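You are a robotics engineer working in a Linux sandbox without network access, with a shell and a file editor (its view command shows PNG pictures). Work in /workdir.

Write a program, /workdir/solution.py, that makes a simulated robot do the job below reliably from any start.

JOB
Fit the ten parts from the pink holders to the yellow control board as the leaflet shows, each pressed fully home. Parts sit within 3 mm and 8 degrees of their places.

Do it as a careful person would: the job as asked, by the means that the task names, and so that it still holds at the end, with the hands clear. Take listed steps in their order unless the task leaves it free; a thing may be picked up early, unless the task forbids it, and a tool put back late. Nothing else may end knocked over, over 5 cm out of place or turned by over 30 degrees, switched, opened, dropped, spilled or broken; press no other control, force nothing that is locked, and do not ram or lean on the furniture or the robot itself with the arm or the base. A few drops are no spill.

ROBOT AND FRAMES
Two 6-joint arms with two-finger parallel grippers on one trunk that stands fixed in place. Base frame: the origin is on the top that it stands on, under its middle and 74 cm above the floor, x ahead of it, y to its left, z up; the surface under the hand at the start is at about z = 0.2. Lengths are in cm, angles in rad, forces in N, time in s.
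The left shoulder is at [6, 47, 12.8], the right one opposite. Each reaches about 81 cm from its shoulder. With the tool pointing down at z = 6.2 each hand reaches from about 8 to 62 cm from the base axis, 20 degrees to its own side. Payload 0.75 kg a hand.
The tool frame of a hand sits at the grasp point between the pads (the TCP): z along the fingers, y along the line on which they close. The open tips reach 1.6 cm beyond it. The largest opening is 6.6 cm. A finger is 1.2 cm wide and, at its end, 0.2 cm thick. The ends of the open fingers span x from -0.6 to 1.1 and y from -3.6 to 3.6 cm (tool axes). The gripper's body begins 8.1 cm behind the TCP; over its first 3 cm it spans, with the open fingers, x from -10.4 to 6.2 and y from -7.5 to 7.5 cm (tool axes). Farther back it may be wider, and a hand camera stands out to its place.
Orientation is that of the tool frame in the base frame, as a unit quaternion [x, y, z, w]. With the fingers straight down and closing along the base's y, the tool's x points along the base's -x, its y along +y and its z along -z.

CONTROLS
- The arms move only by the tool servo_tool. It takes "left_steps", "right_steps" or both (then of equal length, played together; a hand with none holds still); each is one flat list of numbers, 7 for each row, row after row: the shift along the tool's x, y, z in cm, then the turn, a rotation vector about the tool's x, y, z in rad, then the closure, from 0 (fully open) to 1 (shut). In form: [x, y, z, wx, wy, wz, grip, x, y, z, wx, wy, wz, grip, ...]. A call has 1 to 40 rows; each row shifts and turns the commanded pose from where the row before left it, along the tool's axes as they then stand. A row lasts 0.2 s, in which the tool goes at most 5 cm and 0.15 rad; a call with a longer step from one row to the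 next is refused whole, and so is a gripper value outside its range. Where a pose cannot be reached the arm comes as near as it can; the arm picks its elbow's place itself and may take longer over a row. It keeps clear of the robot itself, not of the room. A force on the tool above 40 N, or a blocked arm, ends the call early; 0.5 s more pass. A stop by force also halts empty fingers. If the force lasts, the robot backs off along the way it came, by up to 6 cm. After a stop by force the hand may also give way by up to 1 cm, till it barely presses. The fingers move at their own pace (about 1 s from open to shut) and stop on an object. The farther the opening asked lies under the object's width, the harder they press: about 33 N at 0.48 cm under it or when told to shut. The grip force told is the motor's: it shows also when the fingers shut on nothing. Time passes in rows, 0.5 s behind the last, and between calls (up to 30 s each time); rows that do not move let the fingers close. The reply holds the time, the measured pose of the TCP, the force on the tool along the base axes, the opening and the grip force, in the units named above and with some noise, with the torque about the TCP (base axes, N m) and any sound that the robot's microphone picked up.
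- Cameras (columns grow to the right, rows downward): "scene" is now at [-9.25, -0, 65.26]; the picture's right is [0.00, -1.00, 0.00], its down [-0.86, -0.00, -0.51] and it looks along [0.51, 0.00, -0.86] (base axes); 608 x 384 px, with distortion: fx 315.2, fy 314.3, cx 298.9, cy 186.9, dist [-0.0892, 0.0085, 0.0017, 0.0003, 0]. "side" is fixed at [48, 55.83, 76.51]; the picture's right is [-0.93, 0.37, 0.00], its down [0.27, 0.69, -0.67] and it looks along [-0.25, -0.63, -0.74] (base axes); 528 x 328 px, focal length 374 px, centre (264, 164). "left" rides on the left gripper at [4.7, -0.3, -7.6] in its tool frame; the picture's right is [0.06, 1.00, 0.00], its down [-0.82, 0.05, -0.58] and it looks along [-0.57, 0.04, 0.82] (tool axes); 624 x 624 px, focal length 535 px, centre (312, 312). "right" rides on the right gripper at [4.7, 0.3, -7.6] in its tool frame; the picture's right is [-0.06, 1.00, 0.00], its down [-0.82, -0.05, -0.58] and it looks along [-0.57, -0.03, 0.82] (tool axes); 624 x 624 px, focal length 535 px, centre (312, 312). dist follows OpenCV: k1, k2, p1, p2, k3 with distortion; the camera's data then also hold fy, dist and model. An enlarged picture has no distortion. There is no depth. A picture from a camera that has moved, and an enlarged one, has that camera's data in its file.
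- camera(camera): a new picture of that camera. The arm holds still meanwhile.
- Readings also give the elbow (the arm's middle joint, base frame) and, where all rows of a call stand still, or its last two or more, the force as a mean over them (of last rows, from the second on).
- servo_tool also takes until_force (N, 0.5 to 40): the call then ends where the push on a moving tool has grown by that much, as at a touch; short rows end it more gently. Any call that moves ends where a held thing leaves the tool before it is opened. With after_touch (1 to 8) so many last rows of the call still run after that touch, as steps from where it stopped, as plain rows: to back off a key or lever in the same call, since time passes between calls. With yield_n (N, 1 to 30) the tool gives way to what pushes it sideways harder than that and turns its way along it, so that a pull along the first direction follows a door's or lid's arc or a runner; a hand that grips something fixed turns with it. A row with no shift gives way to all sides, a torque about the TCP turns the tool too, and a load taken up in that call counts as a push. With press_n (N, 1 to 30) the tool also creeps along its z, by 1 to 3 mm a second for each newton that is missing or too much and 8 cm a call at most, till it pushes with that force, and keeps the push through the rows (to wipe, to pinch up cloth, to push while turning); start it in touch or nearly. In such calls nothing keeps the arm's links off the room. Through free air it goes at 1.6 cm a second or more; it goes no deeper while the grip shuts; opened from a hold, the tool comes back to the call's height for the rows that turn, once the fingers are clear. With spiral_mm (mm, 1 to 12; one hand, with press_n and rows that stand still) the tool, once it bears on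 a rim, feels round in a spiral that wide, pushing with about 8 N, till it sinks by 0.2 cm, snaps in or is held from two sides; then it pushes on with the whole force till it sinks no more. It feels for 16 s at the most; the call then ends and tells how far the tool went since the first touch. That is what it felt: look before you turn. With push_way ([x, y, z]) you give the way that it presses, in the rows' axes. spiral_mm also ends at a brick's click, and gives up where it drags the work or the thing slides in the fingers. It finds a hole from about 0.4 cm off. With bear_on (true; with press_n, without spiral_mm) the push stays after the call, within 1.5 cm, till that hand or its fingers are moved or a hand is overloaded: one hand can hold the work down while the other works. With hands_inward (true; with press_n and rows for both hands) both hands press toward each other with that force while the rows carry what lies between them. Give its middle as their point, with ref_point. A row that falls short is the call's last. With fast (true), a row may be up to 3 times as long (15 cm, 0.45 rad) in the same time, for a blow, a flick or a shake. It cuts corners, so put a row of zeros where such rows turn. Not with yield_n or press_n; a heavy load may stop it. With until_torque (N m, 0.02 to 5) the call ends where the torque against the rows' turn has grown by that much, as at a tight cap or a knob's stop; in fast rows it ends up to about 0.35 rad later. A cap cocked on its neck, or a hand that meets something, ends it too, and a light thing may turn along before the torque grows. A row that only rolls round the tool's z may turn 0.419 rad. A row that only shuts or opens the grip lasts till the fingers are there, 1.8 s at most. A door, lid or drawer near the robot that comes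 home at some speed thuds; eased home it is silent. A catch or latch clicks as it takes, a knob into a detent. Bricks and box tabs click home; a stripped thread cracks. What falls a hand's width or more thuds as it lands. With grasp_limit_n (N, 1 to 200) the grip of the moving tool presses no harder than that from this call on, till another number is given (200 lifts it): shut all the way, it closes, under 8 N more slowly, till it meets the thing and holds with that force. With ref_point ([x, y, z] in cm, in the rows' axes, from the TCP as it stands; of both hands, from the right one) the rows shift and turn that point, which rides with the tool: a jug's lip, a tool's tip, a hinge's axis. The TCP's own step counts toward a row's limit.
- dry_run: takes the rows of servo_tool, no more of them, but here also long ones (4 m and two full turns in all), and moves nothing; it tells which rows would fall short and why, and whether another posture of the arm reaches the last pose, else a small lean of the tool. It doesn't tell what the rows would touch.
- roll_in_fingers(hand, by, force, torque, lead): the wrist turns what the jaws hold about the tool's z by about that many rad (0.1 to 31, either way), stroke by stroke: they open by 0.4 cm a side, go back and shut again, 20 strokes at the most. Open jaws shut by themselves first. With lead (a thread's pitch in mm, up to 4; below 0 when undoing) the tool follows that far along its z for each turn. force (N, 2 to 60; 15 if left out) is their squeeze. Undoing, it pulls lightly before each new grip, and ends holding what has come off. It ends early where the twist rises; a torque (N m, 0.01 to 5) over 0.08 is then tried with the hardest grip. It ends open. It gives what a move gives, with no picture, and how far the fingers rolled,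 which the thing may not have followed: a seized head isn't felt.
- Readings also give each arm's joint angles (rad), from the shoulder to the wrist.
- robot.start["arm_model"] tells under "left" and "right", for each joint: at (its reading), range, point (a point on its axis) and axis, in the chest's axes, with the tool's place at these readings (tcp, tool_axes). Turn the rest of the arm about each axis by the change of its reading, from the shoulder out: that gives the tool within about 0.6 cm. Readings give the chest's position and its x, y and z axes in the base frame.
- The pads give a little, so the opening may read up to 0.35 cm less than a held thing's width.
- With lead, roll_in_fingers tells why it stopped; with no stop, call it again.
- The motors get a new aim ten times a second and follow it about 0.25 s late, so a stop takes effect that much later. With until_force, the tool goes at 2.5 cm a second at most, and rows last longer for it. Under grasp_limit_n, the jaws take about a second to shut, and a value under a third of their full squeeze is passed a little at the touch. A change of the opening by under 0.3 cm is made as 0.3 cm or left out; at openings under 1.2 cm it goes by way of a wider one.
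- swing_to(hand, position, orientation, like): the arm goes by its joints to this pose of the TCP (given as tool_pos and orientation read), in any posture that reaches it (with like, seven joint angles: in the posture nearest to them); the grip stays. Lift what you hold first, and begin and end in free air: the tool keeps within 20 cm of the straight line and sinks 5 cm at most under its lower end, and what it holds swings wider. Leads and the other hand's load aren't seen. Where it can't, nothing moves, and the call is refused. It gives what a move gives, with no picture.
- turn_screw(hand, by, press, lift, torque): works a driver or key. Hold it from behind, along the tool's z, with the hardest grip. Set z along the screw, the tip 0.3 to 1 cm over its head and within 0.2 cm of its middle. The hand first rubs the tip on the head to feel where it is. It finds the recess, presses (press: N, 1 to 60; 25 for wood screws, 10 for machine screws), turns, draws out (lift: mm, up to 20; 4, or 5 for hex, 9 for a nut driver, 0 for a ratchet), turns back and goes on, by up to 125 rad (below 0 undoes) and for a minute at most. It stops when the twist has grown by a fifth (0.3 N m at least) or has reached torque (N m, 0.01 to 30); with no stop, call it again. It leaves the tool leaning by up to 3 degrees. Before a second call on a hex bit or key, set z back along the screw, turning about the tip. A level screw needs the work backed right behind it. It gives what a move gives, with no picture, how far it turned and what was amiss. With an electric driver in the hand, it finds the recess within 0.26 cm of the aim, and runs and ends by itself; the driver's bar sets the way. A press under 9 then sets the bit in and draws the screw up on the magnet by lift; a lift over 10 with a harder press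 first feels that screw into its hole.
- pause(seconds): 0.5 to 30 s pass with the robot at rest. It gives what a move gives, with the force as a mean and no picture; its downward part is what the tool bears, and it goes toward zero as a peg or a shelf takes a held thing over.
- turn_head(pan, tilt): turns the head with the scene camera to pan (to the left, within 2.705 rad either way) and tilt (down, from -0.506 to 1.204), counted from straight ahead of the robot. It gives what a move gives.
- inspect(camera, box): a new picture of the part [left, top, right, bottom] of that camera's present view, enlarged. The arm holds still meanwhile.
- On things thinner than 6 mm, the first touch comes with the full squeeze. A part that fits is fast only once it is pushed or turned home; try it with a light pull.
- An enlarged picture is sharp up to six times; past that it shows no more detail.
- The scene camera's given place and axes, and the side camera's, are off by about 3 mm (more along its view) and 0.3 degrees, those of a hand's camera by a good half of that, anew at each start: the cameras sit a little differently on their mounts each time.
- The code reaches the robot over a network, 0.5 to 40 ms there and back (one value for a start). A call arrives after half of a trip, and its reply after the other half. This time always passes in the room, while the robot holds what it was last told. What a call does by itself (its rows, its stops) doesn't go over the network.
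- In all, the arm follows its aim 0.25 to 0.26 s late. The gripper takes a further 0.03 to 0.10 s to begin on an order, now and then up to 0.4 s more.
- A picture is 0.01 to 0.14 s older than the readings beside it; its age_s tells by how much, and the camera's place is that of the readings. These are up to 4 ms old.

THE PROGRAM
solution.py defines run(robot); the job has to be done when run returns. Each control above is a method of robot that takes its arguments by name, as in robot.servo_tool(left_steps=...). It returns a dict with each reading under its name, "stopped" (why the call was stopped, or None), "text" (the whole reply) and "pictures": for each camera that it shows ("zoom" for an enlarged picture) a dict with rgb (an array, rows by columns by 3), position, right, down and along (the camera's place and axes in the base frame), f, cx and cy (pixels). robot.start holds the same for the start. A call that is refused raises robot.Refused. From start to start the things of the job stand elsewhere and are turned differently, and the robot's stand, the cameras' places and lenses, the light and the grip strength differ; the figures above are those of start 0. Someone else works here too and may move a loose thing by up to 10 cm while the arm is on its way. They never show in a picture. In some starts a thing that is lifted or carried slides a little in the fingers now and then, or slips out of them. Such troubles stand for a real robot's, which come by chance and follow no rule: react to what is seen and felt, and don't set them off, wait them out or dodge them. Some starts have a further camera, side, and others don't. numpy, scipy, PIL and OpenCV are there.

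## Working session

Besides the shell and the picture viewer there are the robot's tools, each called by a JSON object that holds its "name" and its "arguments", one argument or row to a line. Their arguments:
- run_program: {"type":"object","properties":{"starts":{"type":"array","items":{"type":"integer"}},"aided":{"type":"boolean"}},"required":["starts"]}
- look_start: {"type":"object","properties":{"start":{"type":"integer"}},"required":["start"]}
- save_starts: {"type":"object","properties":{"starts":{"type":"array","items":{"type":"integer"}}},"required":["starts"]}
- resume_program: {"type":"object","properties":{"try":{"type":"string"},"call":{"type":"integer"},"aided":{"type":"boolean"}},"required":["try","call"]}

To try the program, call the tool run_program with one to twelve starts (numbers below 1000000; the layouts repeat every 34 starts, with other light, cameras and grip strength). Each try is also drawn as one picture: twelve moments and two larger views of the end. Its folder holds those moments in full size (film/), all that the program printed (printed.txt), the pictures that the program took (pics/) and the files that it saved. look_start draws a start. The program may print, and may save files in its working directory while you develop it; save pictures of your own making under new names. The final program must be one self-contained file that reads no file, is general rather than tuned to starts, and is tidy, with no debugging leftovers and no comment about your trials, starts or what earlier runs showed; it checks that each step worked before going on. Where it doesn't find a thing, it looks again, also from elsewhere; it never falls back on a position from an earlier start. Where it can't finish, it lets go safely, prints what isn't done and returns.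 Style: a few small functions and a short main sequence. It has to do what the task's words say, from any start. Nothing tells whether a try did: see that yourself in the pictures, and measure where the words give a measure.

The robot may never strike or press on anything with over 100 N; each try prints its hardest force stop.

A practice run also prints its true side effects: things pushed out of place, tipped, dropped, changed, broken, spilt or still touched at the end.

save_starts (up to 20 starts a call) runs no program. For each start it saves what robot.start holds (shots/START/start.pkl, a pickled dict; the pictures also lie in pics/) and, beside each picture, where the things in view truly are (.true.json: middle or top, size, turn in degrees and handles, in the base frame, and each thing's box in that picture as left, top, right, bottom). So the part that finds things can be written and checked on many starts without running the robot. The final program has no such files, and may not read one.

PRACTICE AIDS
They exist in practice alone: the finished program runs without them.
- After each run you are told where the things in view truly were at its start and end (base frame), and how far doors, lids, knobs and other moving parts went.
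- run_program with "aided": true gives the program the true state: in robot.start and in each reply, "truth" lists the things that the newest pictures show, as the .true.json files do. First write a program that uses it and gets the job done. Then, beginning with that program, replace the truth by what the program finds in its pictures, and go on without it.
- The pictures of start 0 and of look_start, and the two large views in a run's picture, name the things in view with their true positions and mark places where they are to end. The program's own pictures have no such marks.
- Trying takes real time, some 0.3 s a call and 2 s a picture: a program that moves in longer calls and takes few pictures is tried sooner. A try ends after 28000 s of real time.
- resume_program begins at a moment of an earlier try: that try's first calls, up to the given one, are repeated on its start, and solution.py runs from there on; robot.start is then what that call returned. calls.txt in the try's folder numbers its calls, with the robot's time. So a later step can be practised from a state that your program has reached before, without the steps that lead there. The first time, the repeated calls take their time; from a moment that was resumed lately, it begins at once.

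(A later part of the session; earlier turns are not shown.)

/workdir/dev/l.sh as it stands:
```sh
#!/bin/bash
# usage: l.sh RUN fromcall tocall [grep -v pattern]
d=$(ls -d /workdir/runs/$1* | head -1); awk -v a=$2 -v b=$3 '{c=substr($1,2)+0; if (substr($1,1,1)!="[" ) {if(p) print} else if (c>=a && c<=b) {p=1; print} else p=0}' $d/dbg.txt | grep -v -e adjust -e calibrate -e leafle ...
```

{"name": "run_program", "arguments": {
  "starts": [58,59,60,61,62,63,64,65,66,67,85,88],
  "aided": true
}}

```text
start 58: the program ran to its end; ended at 1598 s after 1004 calls; force stops 1, the hardest at 40 N; side effects: none; picture: runs/034_start58/film.png
truly, at the start (base frame, cm): blue plug-in relay middle [40.2, 13.5, 1.5], turned -178.0 degrees; blue plug-in relay middle [43.0, -11.7, 1.5], turned -150.0 degrees; green controller card middle [23.1, -23.9, 3.2], turned -86.0 degrees; green blade fuse middle [39.7, 2.4, 0.6], turned 146.0 degrees; red blade fuse middle [37.6, -10.3, 0.6], turned -75.0 degrees; orange blade fuse middle [41.4, 24.6, 0.6], turned -121.0 degrees; green terminal plug middle [26.1, 11.1, 1.3], turned 105.0 degrees; grey terminal plug middle [25.0, 26.9, 0.9], turned -73.0 degrees; red display module middle [40.4, -4.2, 1.1], turned 5.0 degrees; black knob middle [42.5, -19.3, 1.0], turned -48.0 degrees; pink parts holder middle [28.5, 19.5, 1.1], turned -90.0 degrees; control board leaflet middle [57.2, -4.5, 13.4], turned -91.0 degrees; pink parts holder middle [17.7, -24.4, 1.4], turned -86.0 degrees; brass thumb nut middle [23.4, 32.2, 0.9], turned 90.0 degrees; ferrite bar middle [30.5, 41.0, 0.7], turned -94.0 degrees; copper secondary coil middle [21.6, 41.0, 1.2], turned -86.0 degrees
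truly, at the end (base frame, cm): blue plug-in relay middle [31.1, 5.8, 4.7], turned -90.0 degrees; blue plug-in relay middle [31.1, 0.2, 4.7], turned -90.0 degrees; green controller card middle [31.4, -7.8, 5.1], turned -90.0 degrees; green blade fuse middle [26.7, 5.8, 4.6], turned -90.0 degrees; red blade fuse middle [26.7, 0.2, 4.6], turned -90.0 degrees; orange blade fuse middle [26.7, -5.4, 4.6], turned 90.0 degrees; green terminal plug middle [22.6, 5.6, 4.2], turned -90.0 degrees; grey terminal plug middle [22.5, 0.2, 4.2], turned -91.0 degrees; red display module middle [22.6, -6.0, 4.0], turned -90.0 degrees; black knob middle [26.3, -10.8, 4.7], turned -111.0 degrees; brass thumb nut middle [23.4, 32.2, 0.9], turned 90.0 degrees; copper secondary coil middle [21.6, 41.0, 1.2], turned -86.0 degrees; ferrite bar middle [30.5, 41.0, 0.7], turned -94.0 degrees; pink parts holder middle [17.5, -24.5, 1.4], turned -85.0 degrees; pink parts holder middle [28.5, 19.5, 1.1], turned -90.0 degrees; transformer foot plate middle [23.0, 55.0, 4.2], turned -90.0 degrees
Setback: the green fuse has to be taken anew from the table
Setback: the relay K1 has to be taken anew from the table
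Setback: the relay K2 has to be taken anew from the table
Setback: the grey plug has to be taken anew from the table
All ten parts are fitted.

start 59: the program ran to its end; ended at 1362 s after 882 calls; force stops 1, the hardest at 41 N; side effects: none; picture: runs/034_start59/film.png
truly, at the start (base frame, cm): blue plug-in relay middle [42.9, 3.2, 1.5], turned 139.0 degrees; blue plug-in relay middle [42.0, 9.0, 1.5], turned 87.0 degrees; green controller card middle [43.4, -28.7, 3.2], turned -96.0 degrees; green blade fuse middle [37.3, 4.0, 0.6], turned -99.0 degrees; red blade fuse middle [41.8, -21.4, 0.6], turned -104.0 degrees; orange blade fuse middle [39.6, -8.7, 0.6], turned -157.0 degrees; green terminal plug middle [23.0, 6.1, 1.3], turned -153.0 degrees; grey terminal plug middle [38.6, 15.7, 0.9], turned -34.0 degrees; red display module middle [43.1, -37.7, 1.2], turned -66.0 degrees; black knob middle [25.1, -35.7, 1.0], turned -80.0 degrees; transformer leaflet middle [53.8, 50.0, 13.4], turned -90.0 degrees; steel clamp yoke middle [32.5, 50.0, 0.7], turned -88.0 degrees; ferrite bar middle [30.5, 36.0, 0.7], turned -94.0 degrees; transformer foot plate middle [23.0, 50.0, 4.2], turned -90.0 degrees; yellow primary coil middle [29.0, 64.0, 1.2], turned -95.0 degrees; copper secondary coil middle [21.6, 36.0, 1.2], turned -86.0 degrees
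truly, at the end (base frame, cm): blue plug-in relay middle [31.1, -4.8, 4.7], turned -90.0 degrees; blue plug-in relay middle [31.1, 0.8, 4.8], turned -90.0 degrees; green controller card middle [31.3, -12.8, 5.1], turned -90.0 degrees; green blade fuse middle [26.7, 0.8, 4.6], turned -90.0 degrees; red blade fuse middle [26.8, -4.8, 4.6], turned -90.0 degrees; orange blade fuse middle [26.7, -10.4, 4.6], turned -90.0 degrees; green terminal plug middle [22.6, 0.6, 4.2], turned -90.0 degrees; grey terminal plug middle [22.5, -4.8, 4.2], turned -90.0 degrees; red display module middle [22.5, -11.0, 4.0], turned -90.0 degrees; black knob middle [26.3, -15.8, 4.7], turned 9.0 degrees; copper secondary coil middle [21.6, 36.0, 1.2], turned -86.0 degrees; ferrite bar middle [30.5, 36.0, 0.7], turned -94.0 degrees; brass thumb nut middle [23.4, 27.2, 0.9], turned 90.0 degrees; pink parts holder middle [37.9, -28.2, 1.4], turned -97.0 degrees; transformer foot plate middle [23.0, 50.0, 4.2], turned -90.0 degrees; steel clamp yoke middle [32.5, 50.0, 0.7], turned -88.0 degrees
Setback: the controller card is not where it seemed to be
Setback: the green plug has to be taken anew from the table
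All ten parts are fitted.

start 60: the program ran to its end; ended at 1381 s after 943 calls; force stops 0; side effects: none; picture: runs/034_start60/film.png
truly, at the start (base frame, cm): blue plug-in relay middle [41.1, 10.1, 1.5], turned -175.0 degrees; blue plug-in relay middle [39.6, 2.0, 1.5], turned 89.0 degrees; green controller card middle [32.9, -23.0, 3.2], turned -93.0 degrees; green blade fuse middle [41.8, 15.6, 0.6], turned 127.0 degrees; red blade fuse middle [18.4, -13.1, 0.7], turned -89.0 degrees; orange blade fuse middle [16.7, 16.5, 0.5], turned 83.0 degrees; green terminal plug middle [38.1, 24.8, 0.9], turned -177.0 degrees; grey terminal plug middle [17.6, 6.3, 1.3], turned 122.0 degrees; red display module middle [38.7, -8.4, 1.3], turned -37.0 degrees; black knob middle [18.1, -22.9, 1.0], turned 138.0 degrees; pink parts holder middle [28.4, 19.5, 1.1], turned -90.0 degrees; pink parts holder middle [27.5, -22.7, 1.4], turned -93.0 degrees; control board leaflet middle [56.9, -4.5, 13.4], turned -92.0 degrees; brass thumb nut middle [23.4, 32.2, 0.9], turned 90.0 degrees; ferrite bar middle [30.4, 41.0, 0.7], turned -94.0 degrees; copper secondary coil middle [21.6, 41.0, 1.2], turned -86.0 degrees
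truly, at the end (base frame, cm): blue plug-in relay middle [31.2, 0.2, 4.7], turned -90.0 degrees; blue plug-in relay middle [31.2, 5.8, 4.7], turned -89.0 degrees; green controller card middle [31.4, -7.8, 5.1], turned -90.0 degrees; green blade fuse middle [26.7, 5.8, 4.6], turned -90.0 degrees; red blade fuse middle [26.7, 0.2, 4.6], turned -90.0 degrees; orange blade fuse middle [26.8, -5.4, 4.6], turned 90.0 degrees; green terminal plug middle [22.6, 5.6, 4.2], turned -90.0 degrees; grey terminal plug middle [22.5, 0.2, 4.2], turned -90.0 degrees; red display module middle [22.6, -6.0, 4.0], turned -90.0 degrees; black knob middle [26.4, -10.8, 4.7], turned -126.0 degrees; brass thumb nut middle [23.4, 32.2, 0.9], turned 90.0 degrees; copper secondary coil middle [21.6, 41.0, 1.2], turned -86.0 degrees; ferrite bar middle [30.4, 41.0, 0.7], turned -94.0 degrees; pink parts holder middle [27.4, -22.8, 1.4], turned -92.0 degrees; pink parts holder middle [28.4, 19.5, 1.1], turned -90.0 degrees; transformer foot plate middle [22.9, 55.0, 4.2], turned -90.0 degrees
Setback: missed the green plug
All ten parts are fitted.

start 61: the program ran to its end; ended at 1313 s after 885 calls; force stops 1, the hardest at 40 N; side effects: none; picture: runs/034_start61/film.png
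truly, at the start (base frame, cm): blue plug-in relay middle [16.2, 23.8, 1.4], turned 180.0 degrees; blue plug-in relay middle [40.9, 14.7, 1.5], turned -115.0 degrees; green controller card middle [30.6, -24.9, 3.2], turned -87.0 degrees; green blade fuse middle [42.5, 4.4, 0.6], turned 121.0 degrees; red blade fuse middle [33.4, -15.5, 0.8], turned 129.0 degrees; orange blade fuse middle [40.9, -8.2, 0.6], turned 37.0 degrees; green terminal plug middle [15.1, 0.5, 0.7], turned 35.0 degrees; grey terminal plug middle [40.1, 21.5, 0.9], turned 37.0 degrees; red display module middle [38.0, -26.8, 1.2], turned -68.0 degrees; black knob middle [42.5, -19.2, 1.0], turned -170.0 degrees; pink parts holder middle [25.2, -25.2, 1.4], turned -87.0 degrees; pink parts holder middle [25.7, 20.7, 1.1], turned -95.0 degrees; control board leaflet middle [57.8, -1.6, 13.4], turned -92.0 degrees; brass thumb nut middle [23.4, 32.2, 0.9], turned 90.0 degrees; ferrite bar middle [30.4, 41.0, 0.7], turned -94.0 degrees; copper secondary coil middle [21.6, 41.0, 1.2], turned -86.0 degrees
truly, at the end (base frame, cm): blue plug-in relay middle [31.1, 5.8, 4.7], turned -90.0 degrees; blue plug-in relay middle [31.1, 0.2, 4.7], turned -89.0 degrees; green controller card middle [31.4, -7.8, 5.1], turned -90.0 degrees; green blade fuse middle [26.7, 5.8, 4.6], turned 90.0 degrees; red blade fuse middle [26.7, 0.2, 4.6], turned -90.0 degrees; orange blade fuse middle [26.7, -5.4, 4.6], turned 90.0 degrees; green terminal plug middle [22.6, 5.6, 4.2], turned -90.0 degrees; grey terminal plug middle [22.5, 0.2, 4.2], turned -90.0 degrees; red display module middle [22.5, -6.0, 4.1], turned -90.0 degrees; black knob middle [26.4, -10.8, 4.7], turned 129.0 degrees; brass thumb nut middle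 [23.4, 32.2, 0.9], turned 90.0 degrees; copper secondary coil middle [21.6, 41.0, 1.2], turned -86.0 degrees; ferrite bar middle [30.4, 41.0, 0.7], turned -94.0 degrees; pink parts holder middle [25.1, -25.3, 1.4], turned -87.0 degrees; pink parts holder middle [25.7, 20.7, 1.1], turned -95.0 degrees; transformer foot plate middle [22.9, 55.0, 4.2], turned -90.0 degrees
Setback: the relay K1 has to be taken anew from the table
All ten parts are fitted.

start 62: the program ran to its end; ended at 1714 s after 1204 calls; force stops 2, the hardest at 42 N; side effects: none; picture: runs/034_start62/film.png
truly, at the start (base frame, cm): blue plug-in relay middle [36.8, 22.2, 1.5], turned -101.0 degrees; blue plug-in relay middle [21.2, 8.5, 1.4], turned -180.0 degrees; green controller card middle [36.1, -29.9, 3.2], turned -84.0 degrees; green blade fuse middle [23.7, -1.6, 0.9], turned 24.0 degrees; red blade fuse middle [34.3, -19.9, 0.8], turned -5.0 degrees; orange blade fuse middle [36.9, 6.6, 0.7], turned -152.0 degrees; green terminal plug middle [44.5, 5.3, 0.9], turned 173.0 degrees; grey terminal plug middle [48.6, 17.1, 0.9], turned -62.0 degrees; red display module middle [45.1, -26.7, 1.2], turned 86.0 degrees; black knob middle [47.0, -21.6, 1.0], turned 80.0 degrees; pink parts holder middle [30.7, -30.4, 1.4], turned -84.0 degrees; pink parts holder middle [33.5, 14.5, 1.1], turned -90.0 degrees; control board leaflet middle [62.2, -9.8, 13.4], turned -92.0 degrees; brass thumb nut middle [28.4, 27.2, 0.9], turned 90.0 degrees; copper secondary coil middle [26.6, 36.0, 1.2], turned -86.0 degrees; ferrite bar middle [35.5, 36.0, 0.7], turned -94.0 degrees
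truly, at the end (base frame, cm): blue plug-in relay middle [36.1, 0.8, 4.7], turned -90.0 degrees; blue plug-in relay middle [36.2, -4.8, 4.7], turned -90.0 degrees; green controller card middle [36.4, -12.8, 5.1], turned -90.0 degrees; green blade fuse middle [31.8, 0.8, 4.6], turned -90.0 degrees; red blade fuse middle [31.7, -4.8, 4.6], turned 90.0 degrees; orange blade fuse middle [31.7, -10.4, 4.6], turned 90.0 degrees; green terminal plug middle [27.6, 0.6, 4.2], turned -90.0 degrees; grey terminal plug middle [27.6, -4.8, 4.2], turned -90.0 degrees; red display module middle [27.5, -11.0, 4.0], turned -90.0 degrees; black knob middle [31.3, -15.8, 4.7], turned -15.0 degrees; copper secondary coil middle [26.6, 36.0, 1.2], turned -86.0 degrees; pink parts holder middle [30.5, -30.6, 1.4], turned -85.0 degrees; brass thumb nut middle [28.4, 27.2, 0.9], turned 90.0 degrees; ferrite bar middle [35.5, 36.0, 0.7], turned -94.0 degrees; transformer foot plate middle [27.9, 50.0, 4.2], turned -90.0 degrees; steel clamp yoke middle [37.5, 50.0, 0.7], turned -88.0 degrees
Setback: the right arm met something
Setback: the right arm met something
Setback: the left arm met something
Setback: the orange fuse has to be taken anew from the table
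Setback: no clear way for the left arm
All ten parts are fitted.

start 63: the program ran to its end; ended at 2100 s after 1331 calls; force stops 2, the hardest at 40 N; side effects: none; picture: runs/034_start63/film.png
truly, at the start (base frame, cm): blue plug-in relay middle [42.0, 24.4, 1.5], turned 62.0 degrees; blue plug-in relay middle [18.1, 14.6, 1.5], turned 156.0 degrees; green controller card middle [28.0, -22.0, 3.2], turned -85.0 degrees; green blade fuse middle [35.8, 10.9, 0.9], turned -127.0 degrees; red blade fuse middle [35.9, -11.4, 0.9], turned -13.0 degrees; orange blade fuse middle [33.4, 27.5, 0.6], turned -126.0 degrees; green terminal plug middle [40.8, 4.9, 0.9], turned 48.0 degrees; grey terminal plug middle [41.9, 14.9, 0.9], turned 39.0 degrees; red display module middle [20.7, -30.5, 1.2], turned -3.0 degrees; black knob middle [43.2, -17.7, 1.0], turned -150.0 degrees; control board leaflet middle [57.0, 0.5, 13.4], turned -93.0 degrees; pink parts holder middle [28.4, 19.5, 1.1], turned -90.0 degrees; pink parts holder middle [22.6, -22.5, 1.4], turned -85.0 degrees; brass thumb nut middle [23.4, 32.2, 0.9], turned 90.0 degrees; ferrite bar middle [30.4, 41.0, 0.7], turned -94.0 degrees; copper secondary coil middle [21.6, 41.0, 1.2], turned -86.0 degrees
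truly, at the end (base frame, cm): blue plug-in relay middle [31.2, 5.8, 4.7], turned -90.0 degrees; blue plug-in relay middle [31.2, 0.2, 4.7], turned -90.0 degrees; green controller card middle [31.3, -7.8, 5.1], turned -90.0 degrees; green blade fuse middle [26.7, 5.8, 4.6], turned -90.0 degrees; red blade fuse middle [26.7, 0.2, 4.6], turned -90.0 degrees; orange blade fuse middle [26.8, -5.4, 4.6], turned -90.0 degrees; green terminal plug middle [22.5, 5.6, 4.2], turned -90.0 degrees; grey terminal plug middle [22.6, 0.2, 4.2], turned -90.0 degrees; red display module middle [22.5, -6.0, 4.0], turned -90.0 degrees; black knob middle [26.4, -10.8, 4.7], turned 150.0 degrees; brass thumb nut middle [23.4, 32.2, 0.9], turned 90.0 degrees; copper secondary coil middle [21.6, 41.0, 1.2], turned -86.0 degrees; ferrite bar middle [30.4, 41.0, 0.7], turned -94.0 degrees; pink parts holder middle [22.4, -22.7, 1.4], turned -85.0 degrees; pink parts holder middle [28.4, 19.5, 1.1], turned -90.0 degrees; transformer foot plate middle [22.9, 55.0, 4.2], turned -90.0 degrees
Setback: the green fuse does not go in
Setback: missed the red fuse
Setback: the left arm met something
Setback: the relay K1 has to be taken anew from the table
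Setback: the grey plug has to be taken anew from the table
Setback: the grey plug has to be taken anew from the table
Setback: the grey plug has to be taken anew from the table
Setback: the grey plug has to be taken anew from the table
All ten parts are fitted.

start 64: the program ran to its end; ended at 1267 s after 848 calls; force stops 0; side effects: none; picture: runs/034_start64/film.png
truly, at the start (base frame, cm): blue plug-in relay middle [19.9, 27.0, 1.5], turned -8.0 degrees; blue plug-in relay middle [41.5, 14.3, 1.5], turned 113.0 degrees; green controller card middle [27.6, -22.6, 3.2], turned -78.0 degrees; green blade fuse middle [51.3, 23.7, 0.6], turned -87.0 degrees; red blade fuse middle [41.4, -11.7, 0.6], turned -138.0 degrees; orange blade fuse middle [41.0, 23.2, 0.6], turned 44.0 degrees; green terminal plug middle [18.9, -9.0, 1.1], turned -84.0 degrees; grey terminal plug middle [28.6, 26.9, 0.9], turned 174.0 degrees; red display module middle [39.0, 0.4, 1.3], turned -52.0 degrees; black knob middle [20.8, -23.6, 2.8], turned -135.0 degrees; pink parts holder middle [22.3, -23.7, 1.4], turned -78.0 degrees; pink parts holder middle [28.4, 19.5, 1.1], turned -90.0 degrees; control board leaflet middle [55.6, -7.0, 13.4], turned -88.0 degrees; brass thumb nut middle [23.4, 32.2, 0.9], turned 90.0 degrees; ferrite bar middle [30.4, 41.0, 0.7], turned -94.0 degrees; copper secondary coil middle [21.6, 41.0, 1.2], turned -86.0 degrees
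truly, at the end (base frame, cm): blue plug-in relay middle [31.2, 0.2, 4.7], turned -90.0 degrees; blue plug-in relay middle [31.1, 5.8, 4.7], turned -90.0 degrees; green controller card middle [31.4, -7.8, 5.1], turned -90.0 degrees; green blade fuse middle [26.7, 5.8, 4.6], turned 90.0 degrees; red blade fuse middle [26.7, 0.2, 4.6], turned -90.0 degrees; orange blade fuse middle [26.8, -5.4, 4.6], turned 90.0 degrees; green terminal plug middle [22.5, 5.6, 4.2], turned -90.0 degrees; grey terminal plug middle [22.6, 0.2, 4.2], turned -90.0 degrees; red display module middle [22.6, -6.0, 4.0], turned -90.0 degrees; black knob middle [26.4, -10.8, 4.7], turned -74.0 degrees; brass thumb nut middle [23.4, 32.2, 0.9], turned 90.0 degrees; copper secondary coil middle [21.6, 41.0, 1.2], turned -86.0 degrees; ferrite bar middle [30.4, 41.0, 0.7], turned -94.0 degrees; pink parts holder middle [22.1, -23.9, 1.4], turned -79.0 degrees; pink parts holder middle [28.4, 19.5, 1.1], turned -90.0 degrees; transformer foot plate middle [22.9, 55.0, 4.2], turned -90.0 degrees
Setback: no clear way for the left arm
All ten parts are fitted.

start 65: the program ran to its end; ended at 1393 s after 956 calls; force stops 0; side effects: none; picture: runs/034_start65/film.png
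truly, at the start (base frame, cm): blue plug-in relay middle [21.8, 25.1, 1.5], turned -170.0 degrees; blue plug-in relay middle [20.5, 13.9, 1.4], turned -180.0 degrees; green controller card middle [43.8, -26.2, 3.2], turned -97.0 degrees; green blade fuse middle [42.0, -1.1, 0.6], turned 8.0 degrees; red blade fuse middle [21.5, -5.2, 0.5], turned 167.0 degrees; orange blade fuse middle [52.1, 26.9, 0.6], turned -78.0 degrees; green terminal plug middle [43.6, 16.0, 0.9], turned 2.0 degrees; grey terminal plug middle [46.2, 11.4, 0.9], turned -136.0 degrees; red display module middle [46.1, -8.7, 1.3], turned -161.0 degrees; black knob middle [25.7, -30.5, 1.0], turned -5.0 degrees; pink parts holder middle [34.1, 20.0, 1.1], turned -91.0 degrees; pink parts holder middle [38.4, -25.5, 1.4], turned -97.0 degrees; brass thumb nut middle [28.4, 32.2, 0.9], turned 90.0 degrees; copper secondary coil middle [26.6, 41.0, 1.2], turned -86.0 degrees; ferrite bar middle [35.5, 41.0, 0.7], turned -94.0 degrees; control board leaflet middle [61.8, 0.6, 13.4], turned -87.0 degrees
truly, at the end (base frame, cm): blue plug-in relay middle [36.1, 5.8, 4.7], turned -90.0 degrees; blue plug-in relay middle [36.2, 0.2, 4.8], turned -90.0 degrees; green controller card middle [36.3, -7.8, 5.1], turned -90.0 degrees; green blade fuse middle [31.8, 5.8, 4.6], turned 90.0 degrees; red blade fuse middle [31.7, 0.2, 4.6], turned -90.0 degrees; orange blade fuse middle [31.8, -5.4, 4.6], turned 90.0 degrees; green terminal plug middle [27.6, 5.6, 4.2], turned -90.0 degrees; grey terminal plug middle [27.5, 0.2, 4.2], turned -90.0 degrees; red display module middle [27.5, -6.0, 4.0], turned -90.0 degrees; black knob middle [31.3, -10.8, 4.7], turned 87.0 degrees; copper secondary coil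 middle [26.6, 41.0, 1.2], turned -86.0 degrees; brass thumb nut middle [28.4, 32.2, 0.9], turned 90.0 degrees; ferrite bar middle [35.5, 41.0, 0.7], turned -94.0 degrees; pink parts holder middle [38.3, -25.5, 1.4], turned -97.0 degrees; transformer foot plate middle [28.0, 55.0, 4.2], turned -90.0 degrees; pink parts holder middle [34.1, 20.0, 1.1], turned -91.0 degrees
Setback: the relay K1 is not where it seemed to be
Setback: the relay K1 has to be taken anew from the table
Setback: the display is not where it seemed to be
All ten parts are fitted.

start 66: the program ran to its end; ended at 1459 s after 960 calls; force stops 0; side effects: none; picture: runs/034_start66/film.png
truly, at the start (base frame, cm): blue plug-in relay middle [38.7, 10.6, 1.5], turned -179.0 degrees; blue plug-in relay middle [39.5, -5.3, 1.5], turned -132.0 degrees; green controller card middle [35.0, -23.2, 3.2], turned -82.0 degrees; green blade fuse middle [40.6, 5.4, 0.6], turned -72.0 degrees; red blade fuse middle [38.4, -12.7, 0.6], turned -1.0 degrees; orange blade fuse middle [37.8, 21.8, 0.6], turned -100.0 degrees; green terminal plug middle [32.0, 14.1, 0.9], turned 153.0 degrees; grey terminal plug middle [17.4, 5.9, 0.9], turned 170.0 degrees; red display module middle [17.6, -19.1, 1.2], turned -63.0 degrees; black knob middle [41.6, -24.8, 1.0], turned -172.0 degrees; pink parts holder middle [29.7, -24.0, 1.4], turned -82.0 degrees; pink parts holder middle [24.3, 20.8, 1.1], turned -81.0 degrees; control board leaflet middle [54.8, 10.0, 13.4], turned -91.0 degrees; brass thumb nut middle [23.4, 32.2, 0.9], turned 90.0 degrees
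truly, at the end (base frame, cm): blue plug-in relay middle [31.1, 0.2, 4.7], turned -90.0 degrees; blue plug-in relay middle [31.2, 5.8, 4.7], turned -90.0 degrees; green controller card middle [31.4, -7.8, 5.1], turned -90.0 degrees; green blade fuse middle [26.7, 5.8, 4.6], turned -90.0 degrees; red blade fuse middle [26.7, 0.2, 4.6], turned -90.0 degrees; orange blade fuse middle [26.7, -5.4, 4.6], turned 90.0 degrees; green terminal plug middle [22.6, 5.6, 4.2], turned -90.0 degrees; grey terminal plug middle [22.5, 0.2, 4.2], turned -90.0 degrees; red display module middle [22.5, -6.0, 4.0], turned -90.0 degrees; black knob middle [26.3, -10.8, 4.7], turned -54.0 degrees; brass thumb nut middle [23.4, 32.2, 0.9], turned 90.0 degrees; copper secondary coil middle [21.6, 41.0, 1.2], turned -86.0 degrees; ferrite bar middle [30.5, 41.0, 0.7], turned -94.0 degrees; pink parts holder middle [29.4, -24.2, 1.4], turned -82.0 degrees; pink parts holder middle [24.3, 20.8, 1.1], turned -81.0 degrees; transformer foot plate middle [23.0, 55.0, 4.2], turned -90.0 degrees
Setback: the green plug has to be taken anew from the table
Setback: the grey plug has to be taken anew from the table
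All ten parts are fitted.

start 67: the program ran to its end; ended at 1477 s after 993 calls; force stops 0; side effects: none; picture: runs/034_start67/film.png
truly, at the start (base frame, cm): blue plug-in relay middle [28.4, 11.9, 1.6], turned 99.0 degrees; blue plug-in relay middle [39.4, 6.1, 1.5], turned -98.0 degrees; green controller card middle [36.0, -26.7, 3.2], turned -103.0 degrees; green blade fuse middle [21.0, 10.2, 1.2], turned 180.0 degrees; red blade fuse middle [15.7, -10.0, 0.5], turned 49.0 degrees; orange blade fuse middle [53.6, 21.8, 0.6], turned -110.0 degrees; green terminal plug middle [48.7, 21.7, 0.9], turned -148.0 degrees; grey terminal plug middle [42.1, 17.8, 0.9], turned 140.0 degrees; red display module middle [19.1, -22.3, 1.2], turned -134.0 degrees; black knob middle [27.7, -24.5, 2.8], turned -103.0 degrees; pink parts holder middle [28.5, 19.5, 1.1], turned -90.0 degrees; pink parts holder middle [30.8, -25.5, 1.4], turned -103.0 degrees; control board leaflet middle [53.8, -9.6, 13.4], turned -91.0 degrees; brass thumb nut middle [23.4, 32.2, 0.9], turned 90.0 degrees; ferrite bar middle [30.5, 41.0, 0.7], turned -94.0 degrees; copper secondary coil middle [21.6, 41.0, 1.2], turned -86.0 degrees
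truly, at the end (base frame, cm): blue plug-in relay middle [31.2, 5.8, 4.7], turned -90.0 degrees; blue plug-in relay middle [31.1, 0.2, 4.7], turned -90.0 degrees; green controller card middle [31.4, -7.8, 5.1], turned -90.0 degrees; green blade fuse middle [26.7, 5.8, 4.6], turned 90.0 degrees; red blade fuse middle [26.8, 0.2, 4.6], turned -90.0 degrees; orange blade fuse middle [26.8, -5.4, 4.6], turned 90.0 degrees; green terminal plug middle [22.5, 5.6, 4.2], turned -90.0 degrees; grey terminal plug middle [22.5, 0.2, 4.2], turned -90.0 degrees; red display module middle [22.5, -6.0, 4.0], turned -90.0 degrees; black knob middle [26.4, -10.8, 4.7], turned -45.0 degrees; brass thumb nut middle [23.4, 32.2, 0.9], turned 90.0 degrees; copper secondary coil middle [21.6, 41.0, 1.2], turned -86.0 degrees; ferrite bar middle [30.5, 41.0, 0.7], turned -94.0 degrees; pink parts holder middle [30.7, -25.5, 1.4], turned -103.0 degrees; pink parts holder middle [28.4, 19.5, 1.1], turned -90.0 degrees; transformer foot plate middle [23.0, 55.0, 4.2], turned -90.0 degrees
Setback: the green fuse has to be taken anew from the table
Setback: the display has to be taken anew from the table
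All ten parts are fitted.

start 85: the program ran to its end; ended at 1490 s after 1014 calls; force stops 2, the hardest at 41 N; side effects: none; picture: runs/034_start85/film.png
truly, at the start (base frame, cm): blue plug-in relay middle [31.3, 6.6, 1.5], turned 179.0 degrees; blue plug-in relay middle [46.9, -8.4, 1.5], turned 98.0 degrees; green controller card middle [40.8, -30.1, 3.2], turned -87.0 degrees; green blade fuse middle [46.0, -19.7, 0.6], turned -75.0 degrees; red blade fuse middle [55.7, -25.9, 0.6], turned -159.0 degrees; orange blade fuse middle [43.9, 13.6, 0.6], turned 124.0 degrees; green terminal plug middle [22.8, 18.7, 0.9], turned -17.0 degrees; grey terminal plug middle [43.9, 3.7, 0.9], turned 76.0 degrees; red display module middle [22.0, -29.3, 1.1], turned 2.0 degrees; black knob middle [43.1, -1.6, 1.0], turned -15.0 degrees; pink parts holder middle [35.5, -30.3, 1.4], turned -87.0 degrees; pink parts holder middle [33.5, 14.5, 1.1], turned -90.0 degrees; brass thumb nut middle [28.4, 27.2, 0.9], turned 90.0 degrees; control board leaflet middle [62.9, 4.7, 13.4], turned -92.0 degrees; copper secondary coil middle [26.6, 36.0, 1.2], turned -86.0 degrees; ferrite bar middle [35.5, 36.0, 0.7], turned -94.0 degrees
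truly, at the end (base frame, cm): blue plug-in relay middle [36.2, -4.8, 4.7], turned -90.0 degrees; blue plug-in relay middle [36.2, 0.8, 4.8], turned -90.0 degrees; green controller card middle [36.4, -12.8, 5.1], turned -90.0 degrees; green blade fuse middle [31.7, 0.8, 4.6], turned -90.0 degrees; red blade fuse middle [31.8, -4.8, 4.6], turned -90.0 degrees; orange blade fuse middle [31.8, -10.4, 4.6], turned 90.0 degrees; green terminal plug middle [27.5, 0.6, 4.2], turned -90.0 degrees; grey terminal plug middle [27.5, -4.8, 4.2], turned -91.0 degrees; red display module middle [27.5, -11.0, 4.0], turned -90.0 degrees; black knob middle [31.4, -15.8, 4.7], turned -75.0 degrees; copper secondary coil middle [26.6, 36.0, 1.2], turned -86.0 degrees; pink parts holder middle [35.3, -30.4, 1.4], turned -87.0 degrees; brass thumb nut middle [28.4, 27.2, 0.9], turned 90.0 degrees; ferrite bar middle [35.5, 36.0, 0.7], turned -94.0 degrees; transformer foot plate middle [28.0, 50.0, 4.2], turned -90.0 degrees; steel clamp yoke middle [37.5, 50.0, 0.7], turned -88.0 degrees
Setback: the red fuse has to be taken anew from the table
Setback: the red fuse is not where it seemed to be
Setback: no clear way for the left arm
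All ten parts are fitted.

start 88: the program ran to its end; ended at 1631 s after 1071 calls; force stops 1, the hardest at 42 N; side effects: none; picture: runs/034_start88/film.png
truly, at the start (base frame, cm): blue plug-in relay middle [15.6, 10.8, 1.4], turned 180.0 degrees; blue plug-in relay middle [41.7, -6.2, 1.5], turned -111.0 degrees; green controller card middle [31.2, -25.0, 3.2], turned -96.0 degrees; green blade fuse middle [17.8, 27.7, 0.6], turned -17.0 degrees; red blade fuse middle [22.9, -16.0, 0.9], turned 106.0 degrees; orange blade fuse middle [19.0, 3.8, 0.9], turned 68.0 degrees; green terminal plug middle [33.3, 10.9, 1.3], turned 177.0 degrees; grey terminal plug middle [39.0, -0.2, 0.9], turned -26.0 degrees; red display module middle [35.9, -7.1, 1.2], turned -75.0 degrees; black knob middle [38.0, -30.0, 1.0], turned 150.0 degrees; pink parts holder middle [25.9, -24.4, 1.4], turned -96.0 degrees; pink parts holder middle [28.4, 19.5, 1.1], turned -90.0 degrees; control board leaflet middle [57.1, 4.0, 13.4], turned -93.0 degrees; brass thumb nut middle [23.4, 32.2, 0.9], turned 90.0 degrees; ferrite bar middle [30.4, 41.0, 0.7], turned -94.0 degrees; copper secondary coil middle [21.6, 41.0, 1.2], turned -86.0 degrees
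truly, at the end (base frame, cm): blue plug-in relay middle [31.2, 0.2, 4.8], turned -89.0 degrees; blue plug-in relay middle [31.1, 5.8, 4.7], turned -90.0 degrees; green controller card middle [31.4, -7.8, 5.1], turned -90.0 degrees; green blade fuse middle [26.7, 5.8, 4.6], turned -90.0 degrees; red blade fuse middle [26.8, 0.2, 4.6], turned -90.0 degrees; orange blade fuse middle [26.8, -5.4, 4.6], turned 90.0 degrees; green terminal plug middle [22.6, 5.6, 4.2], turned -90.0 degrees; grey terminal plug middle [22.5, 0.2, 4.2], turned -90.0 degrees; red display module middle [22.6, -6.0, 4.0], turned -90.0 degrees; black knob middle [26.4, -10.8, 4.7], turned -110.0 degrees; brass thumb nut middle [23.4, 32.2, 0.9], turned 90.0 degrees; copper secondary coil middle [21.6, 41.0, 1.2], turned -86.0 degrees; ferrite bar middle [30.4, 41.0, 0.7], turned -94.0 degrees; pink parts holder middle [25.7, -24.6, 1.4], turned -96.0 degrees; pink parts holder middle [28.4, 19.5, 1.1], turned -90.0 degrees; transformer foot plate middle [22.9, 55.0, 4.2], turned -90.0 degrees
Setback: missed the green fuse
Setback: the orange fuse has slipped out
Setback: the orange fuse has to be taken anew from the table
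Setback: the green plug has to be taken anew from the table
All ten parts are fitted.
```

```bash
cd /workdir && for s in 58 59 60 61 62 63 64 65 66 67 85 88; do mkdir -p data/d_start$s; cp runs/034_start$s/tiles.pkl data/d_start$s/; done; rm -rf runs/034*/pics; cp -r src old/src_ctx7b; grep -a -A1 "stopped in" runs/034*/dbg.txt | grep -v "^--" | sed 's/runs.034_start//; s/.dbg.txt//; s/the force on the tool passed its limit//; s/(the readings.*//' | cut -c1-120; grep -a "SETBACK" runs/034*/dbg.txt | grep -v "taken anew" | sed 's/runs.034_start//; s/.dbg.txt//' | cut -c1-120
```

```text
58:[913 1480s 2458r395] REPLY right stopped in row 4 (right hand):  at 40 N 
58-[913 1480s 2458r395] push 34 [-1.9, -1.1, -0.7] [22.29 -6.03  2.9 ] False
59:[558 831s 1422r219] REPLY right stopped in row 2 (right hand):  at 41 N 
59-[558 831s 1422r219] push 33 [-0.9, -1.4, 1.1] [ 31.75 -13.14   7.02]
61:[796 1196s 2123r297] REPLY right stopped in row 4 (right hand):  at 40 N 
61-[796 1196s 2123r297] push 34 [-2.1, -2.6, -2.3] [22.46 -6.27  2.88] False
62:[130 166s 463r81] REPLY right stopped in row 3 (right hand):  at 42 N 
62-[130 166s 463r81] SETBACK the right arm met something
62:[185 293s 713r150] REPLY left stopped in row 1 (left hand):  at 40 N 
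62-[193 302s 722r151] holder [33.87 13.78  0.2 ] -179.90 (10.999999046325684, 16.0)
63:[517 697s 1271r187] REPLY left stopped in row 15 (left hand): the held thing left the tool; the commanded pose is now
63-[517 697s 1271r187] SETBACK the left arm met something
63:[1176 1899s 2983r560] REPLY left stopped in row 2 (left hand):  at 40 N 
63-[1176 1899s 2983r560] push 34 [1.5, -1.2, 1.4] [22.98  0.18  2.88]
63:[1200 1934s 3013r562] REPLY left stopped in row 4 (left hand):  at 40 N 
63-[1200 1934s 3013r562] push 33 [-0.3, -0.6, 0.0] [22.82  0.32  5.32] False
85:[646 941s 1729r256] REPLY right stopped in row 2 (right hand):  at 41 N 
85-[646 941s 1729r256] push 33 [1.1, 2.4, 1.1] [ 36.62 -13.37   6.99]
85:[895 1295s 2255r329] REPLY right stopped in row 4 (right hand):  at 40 N 
85-[895 1295s 2255r329] push 30 [-0.7, -0.2, -0.1] [ 27.55 -11.51   3.02] False
88:[315 465s 995r168] REPLY left stopped in row 4 (left hand): the held thing left the tool; the commanded pose is now t
88-[316 467s 996r168] SETBACK the orange fuse has slipped out
88:[950 1485s 2606r431] REPLY right stopped in row 4 (right hand):  at 42 N 
88-[950 1485s 2606r431] push 34 [-2.0, -4.6, -1.0] [22.45 -5.97  3.32] False
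59:[485 720s 1267r193] SETBACK the controller card is not where it seemed to be
60:[636 940s 1663r230] SETBACK missed the green plug
62:[130 166s 463r81] SETBACK the right arm met something
62:[157 228s 605r115] SETBACK the right arm met something
62:[184 293s 712r150] SETBACK the left arm met something
62:[951 1392s 2392r385] SETBACK no clear way for the left arm
63:[289 317s 661r84] SETBACK the green fuse does not go in
63:[397 523s 1025r148] SETBACK missed the red fuse
63:[517 697s 1271r187] SETBACK the left arm met something
64:[332 459s 855r109] SETBACK no clear way for the left arm
65:[357 464s 830r115] SETBACK the relay K1 is not where it seemed to be
65:[827 1205s 1953r278] SETBACK the display is not where it seemed to be
85:[243 333s 705r120] SETBACK the red fuse is not where it seemed to be
85:[828 1216s 2152r319] SETBACK no clear way for the left arm
88:[136 167s 450r82] SETBACK missed the green fuse
88:[316 467s 996r168] SETBACK the orange fuse has slipped out
```

```bash
cd /workdir && W=150 dev/l.sh 034_start62 115 260 "stock\|CK\|STAND" | head -48; awk '($1>=124 && $1<=132) || ($1>=152 && $1<=158) || ($1>=178 && $1<=186) {printf "%s %s F %s %s %s  dq", $1,$2,$15,$16,$17; for(i=3;i<9;i++) printf " %.0f", ($(i+6)-$i)*1000; print ""}' runs/034_start62/joints.txt
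```

```text
115 plans [('left', 7.8), ('right', 7.6)]
118 #56 examine green fuse 0.78 [19.26 4.75 -1.71 -1.77 -3.19] true [23.7, -1.6, 0.9] err [0.67 -0.59 -0.09] yaw -1 tilt 86/82
120 #57 track green fuse 0.86 [] true [23.7, -1.6, 0.9] err [0.75 -0.63 -0.18] yaw 0 tilt 83/82
120 #58 track green fuse 0.81 [] true [23.7, -1.6, 0.9] err [0.66 -0.55 -0.08] yaw -0 tilt 82/82
120 #59 track green fuse 0.86 [] true [23.7, -1.6, 0.9] err [0.76 -0.61 -0.2 ] yaw -0 tilt 80/82
120 verdict [0.81 0.86] [21.05 17.19]
120 hue green fuse 127.89
120 plans [('left', 7.8), ('right', 7.1)]
120 pick right 7.11 2.90 4.30 [-0.98 0. -0.18] [1.73 0. 1.13]
124 #60 track green fuse 0.88 [] true [23.7, -1.6, 0.9] err [0.76 -0.58 -0.16] yaw -0 tilt 82/82
126 #61 track green fuse 0.84 [] true [23.7, -1.6, 0.9] err [0.79 -0.58 -0.13] yaw -0 tilt 83/82
130 REPLY right stopped in row 3 (right hand): the force on the tool passed its limit at 42 N (the readings are from after the stop); the commanded po
142 plans [('left', 7.9), ('right', 7.6)]
145 #65 examine green fuse 0.84 [20.42 6.1 5.32 1.88 1.37] true [23.7, -1.6, 0.9] err [0.71 -0.62 -0.13] yaw -0 tilt 82/82
147 #66 track green fuse 0.84 [] true [23.7, -1.6, 0.9] err [0.75 -0.6 -0.22] yaw -1 tilt 79/82
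147 #67 track green fuse 0.85 [] true [23.7, -1.6, 0.9] err [0.78 -0.59 -0.23] yaw -1 tilt 80/82
147 #68 track green fuse 0.84 [] true [23.7, -1.6, 0.9] err [0.76 -0.59 -0.23] yaw -1 tilt 79/82
147 verdict [0.85 0.84] [21.24 17.79]
147 hue green fuse 127.86
147 plans [('left', 7.9), ('right', 7.7)]
147 pick right 7.74 2.90 4.30 [-1. 0. 0.] [1.52 0. 1.32]
151 #69 track green fuse 0.80 [] true [23.7, -1.6, 0.9] err [0.66 -0.59 -0.13] yaw -0 tilt 80/82
153 #70 track green fuse 0.78 [] true [23.7, -1.6, 0.9] err [0.65 -0.61 -0.14] yaw -0 tilt 81/82
169 plans [('left', 8.1), ('right', 8.8)]
172 #74 examine green fuse 0.81 [17.57 4.99 3.79 1.84 1.34] true [23.7, -1.6, 0.9] err [0.71 -0.63 -0.23] yaw -0 tilt 79/82
174 #75 track green fuse 0.87 [] true [23.7, -1.6, 0.9] err [0.68 -0.62 -0.22] yaw -1 tilt 79/82
174 #76 track green fuse 0.83 [] true [23.7, -1.6, 0.9] err [0.68 -0.64 -0.22] yaw -1 tilt 79/82
174 #77 track green fuse 0.87 [] true [23.7, -1.6, 0.9] err [0.68 -0.62 -0.21] yaw -1 tilt 79/82
174 verdict [0.83 0.87] [19.98 18.73]
174 hue green fuse 128.24
174 plans [('left', 8.1), ('right', 8.5)]
174 pick left 8.08 2.90 4.30 [-1. 0. -0.] [1.51 0. 1.32]
178 #78 track green fuse 0.81 [] true [23.7, -1.6, 0.9] err [0.59 -0.72 -0.11] yaw -0 tilt 80/82
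180 #79 track green fuse 0.80 [] true [23.7, -1.6, 0.9] err [0.57 -0.7 -0.11] yaw 0 tilt 82/82
185 REPLY left stopped in row 1 (left hand): the force on the tool passed its limit at 40 N (the readings are from after the stop); the commanded pose
196 plans [('left', 8.9), ('right', 8.8)]
199 #83 examine green fuse 0.83 [16.8 2.72 0.55 0.32 -0.09] true [23.7, -1.6, 0.9] err [0.77 -0.59 -0.22] yaw -0 tilt 79/82
201 #84 track green fuse 0.85 [] true [23.7, -1.6, 0.9] err [0.6 -0.6 -0.42] yaw 1 tilt 80/82
201 #85 track green fuse 0.84 [] true [23.7, -1.6, 0.9] err [0.78 -0.57 -0.26] yaw -1 tilt 79/82
201 #86 track green fuse 0.85 [] true [23.7, -1.6, 0.9] err [0.62 -0.6 -0.36] yaw 1 tilt 80/82
201 verdict [0.84 0.85] [17.73 14.64]
201 hue green fuse 128.24
201 plans [('left', 8.7), ('right', 8.7)]
201 pick right 8.71 3.39 4.80 [-0.99 -0.17 0. ] [1.73 0.04 0.45]
205 #87 track green fuse 0.84 [] true [23.7, -1.6, 0.9] err [0.71 -0.66 -0.08] yaw -0 tilt 81/82
207 #88 track green fuse 0.85 [] true [23.7, -1.6, 0.9] err [0.7 -0.7 -0.14] yaw -1 tilt 82/82
209 grasp [-0.02 0.01 -0.1 0. 0.01 0. ]
210 gap 3.28 3.39
125 0 F -1.2 1.7 3.8  dq 3 5 6 -2 1 3
127 0 F -6.7 -11.6 18.3  dq 12 -16 0 -10 30 15
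128 0 F -9.8 -17.3 25.8  dq 14 -24 -2 -5 35 16
129 0 F -10.1 -17.6 32.4  dq 16 -33 -1 -4 39 20
130 0 F 0.9 4.2 1.4  dq 19 -41 -0 -5 40 23
131 0 F -1.0 -1.9 0.5  dq -1 -1 2 -0 4 -1
132 0 F 0.1 -0.4 -4.3  dq -4 24 -3 -2 8 10
152 0 F -0.1 2.2 2.4  dq 3 9 0 5 2 -6
154 0 F -5.2 -6.0 18.2  dq 10 -14 -11 2 29 5
155 0 F -8.0 -9.2 23.5  dq 15 -23 -13 5 31 4
156 0 F -9.0 -12.2 28.4  dq 20 -34 -7 -3 27 5
157 0 F -12.0 -19.0 30.1  dq 25 -42 5 -8 32 5
158 0 F 0.3 3.5 1.4  dq 27 -42 4 -6 32 5
179 1 F -1.5 8.2 1.0  dq -7 5 21 -1 1 1
181 1 F -8.4 18.6 14.5  dq -16 -15 17 5 25 -10
182 1 F -8.2 12.0 19.6  dq -20 -24 6 5 30 -7
183 1 F -10.3 14.8 25.0  dq -25 -32 19 4 36 -9
184 1 F -13.5 23.9 28.5  dq -30 -39 19 4 44 -11
185 1 F 0.5 -3.0 0.4  dq -35 -35 15 -6 46 -12
186 1 F 0.7 0.0 -4.1  dq 3 7 26 6 -10 -8
```

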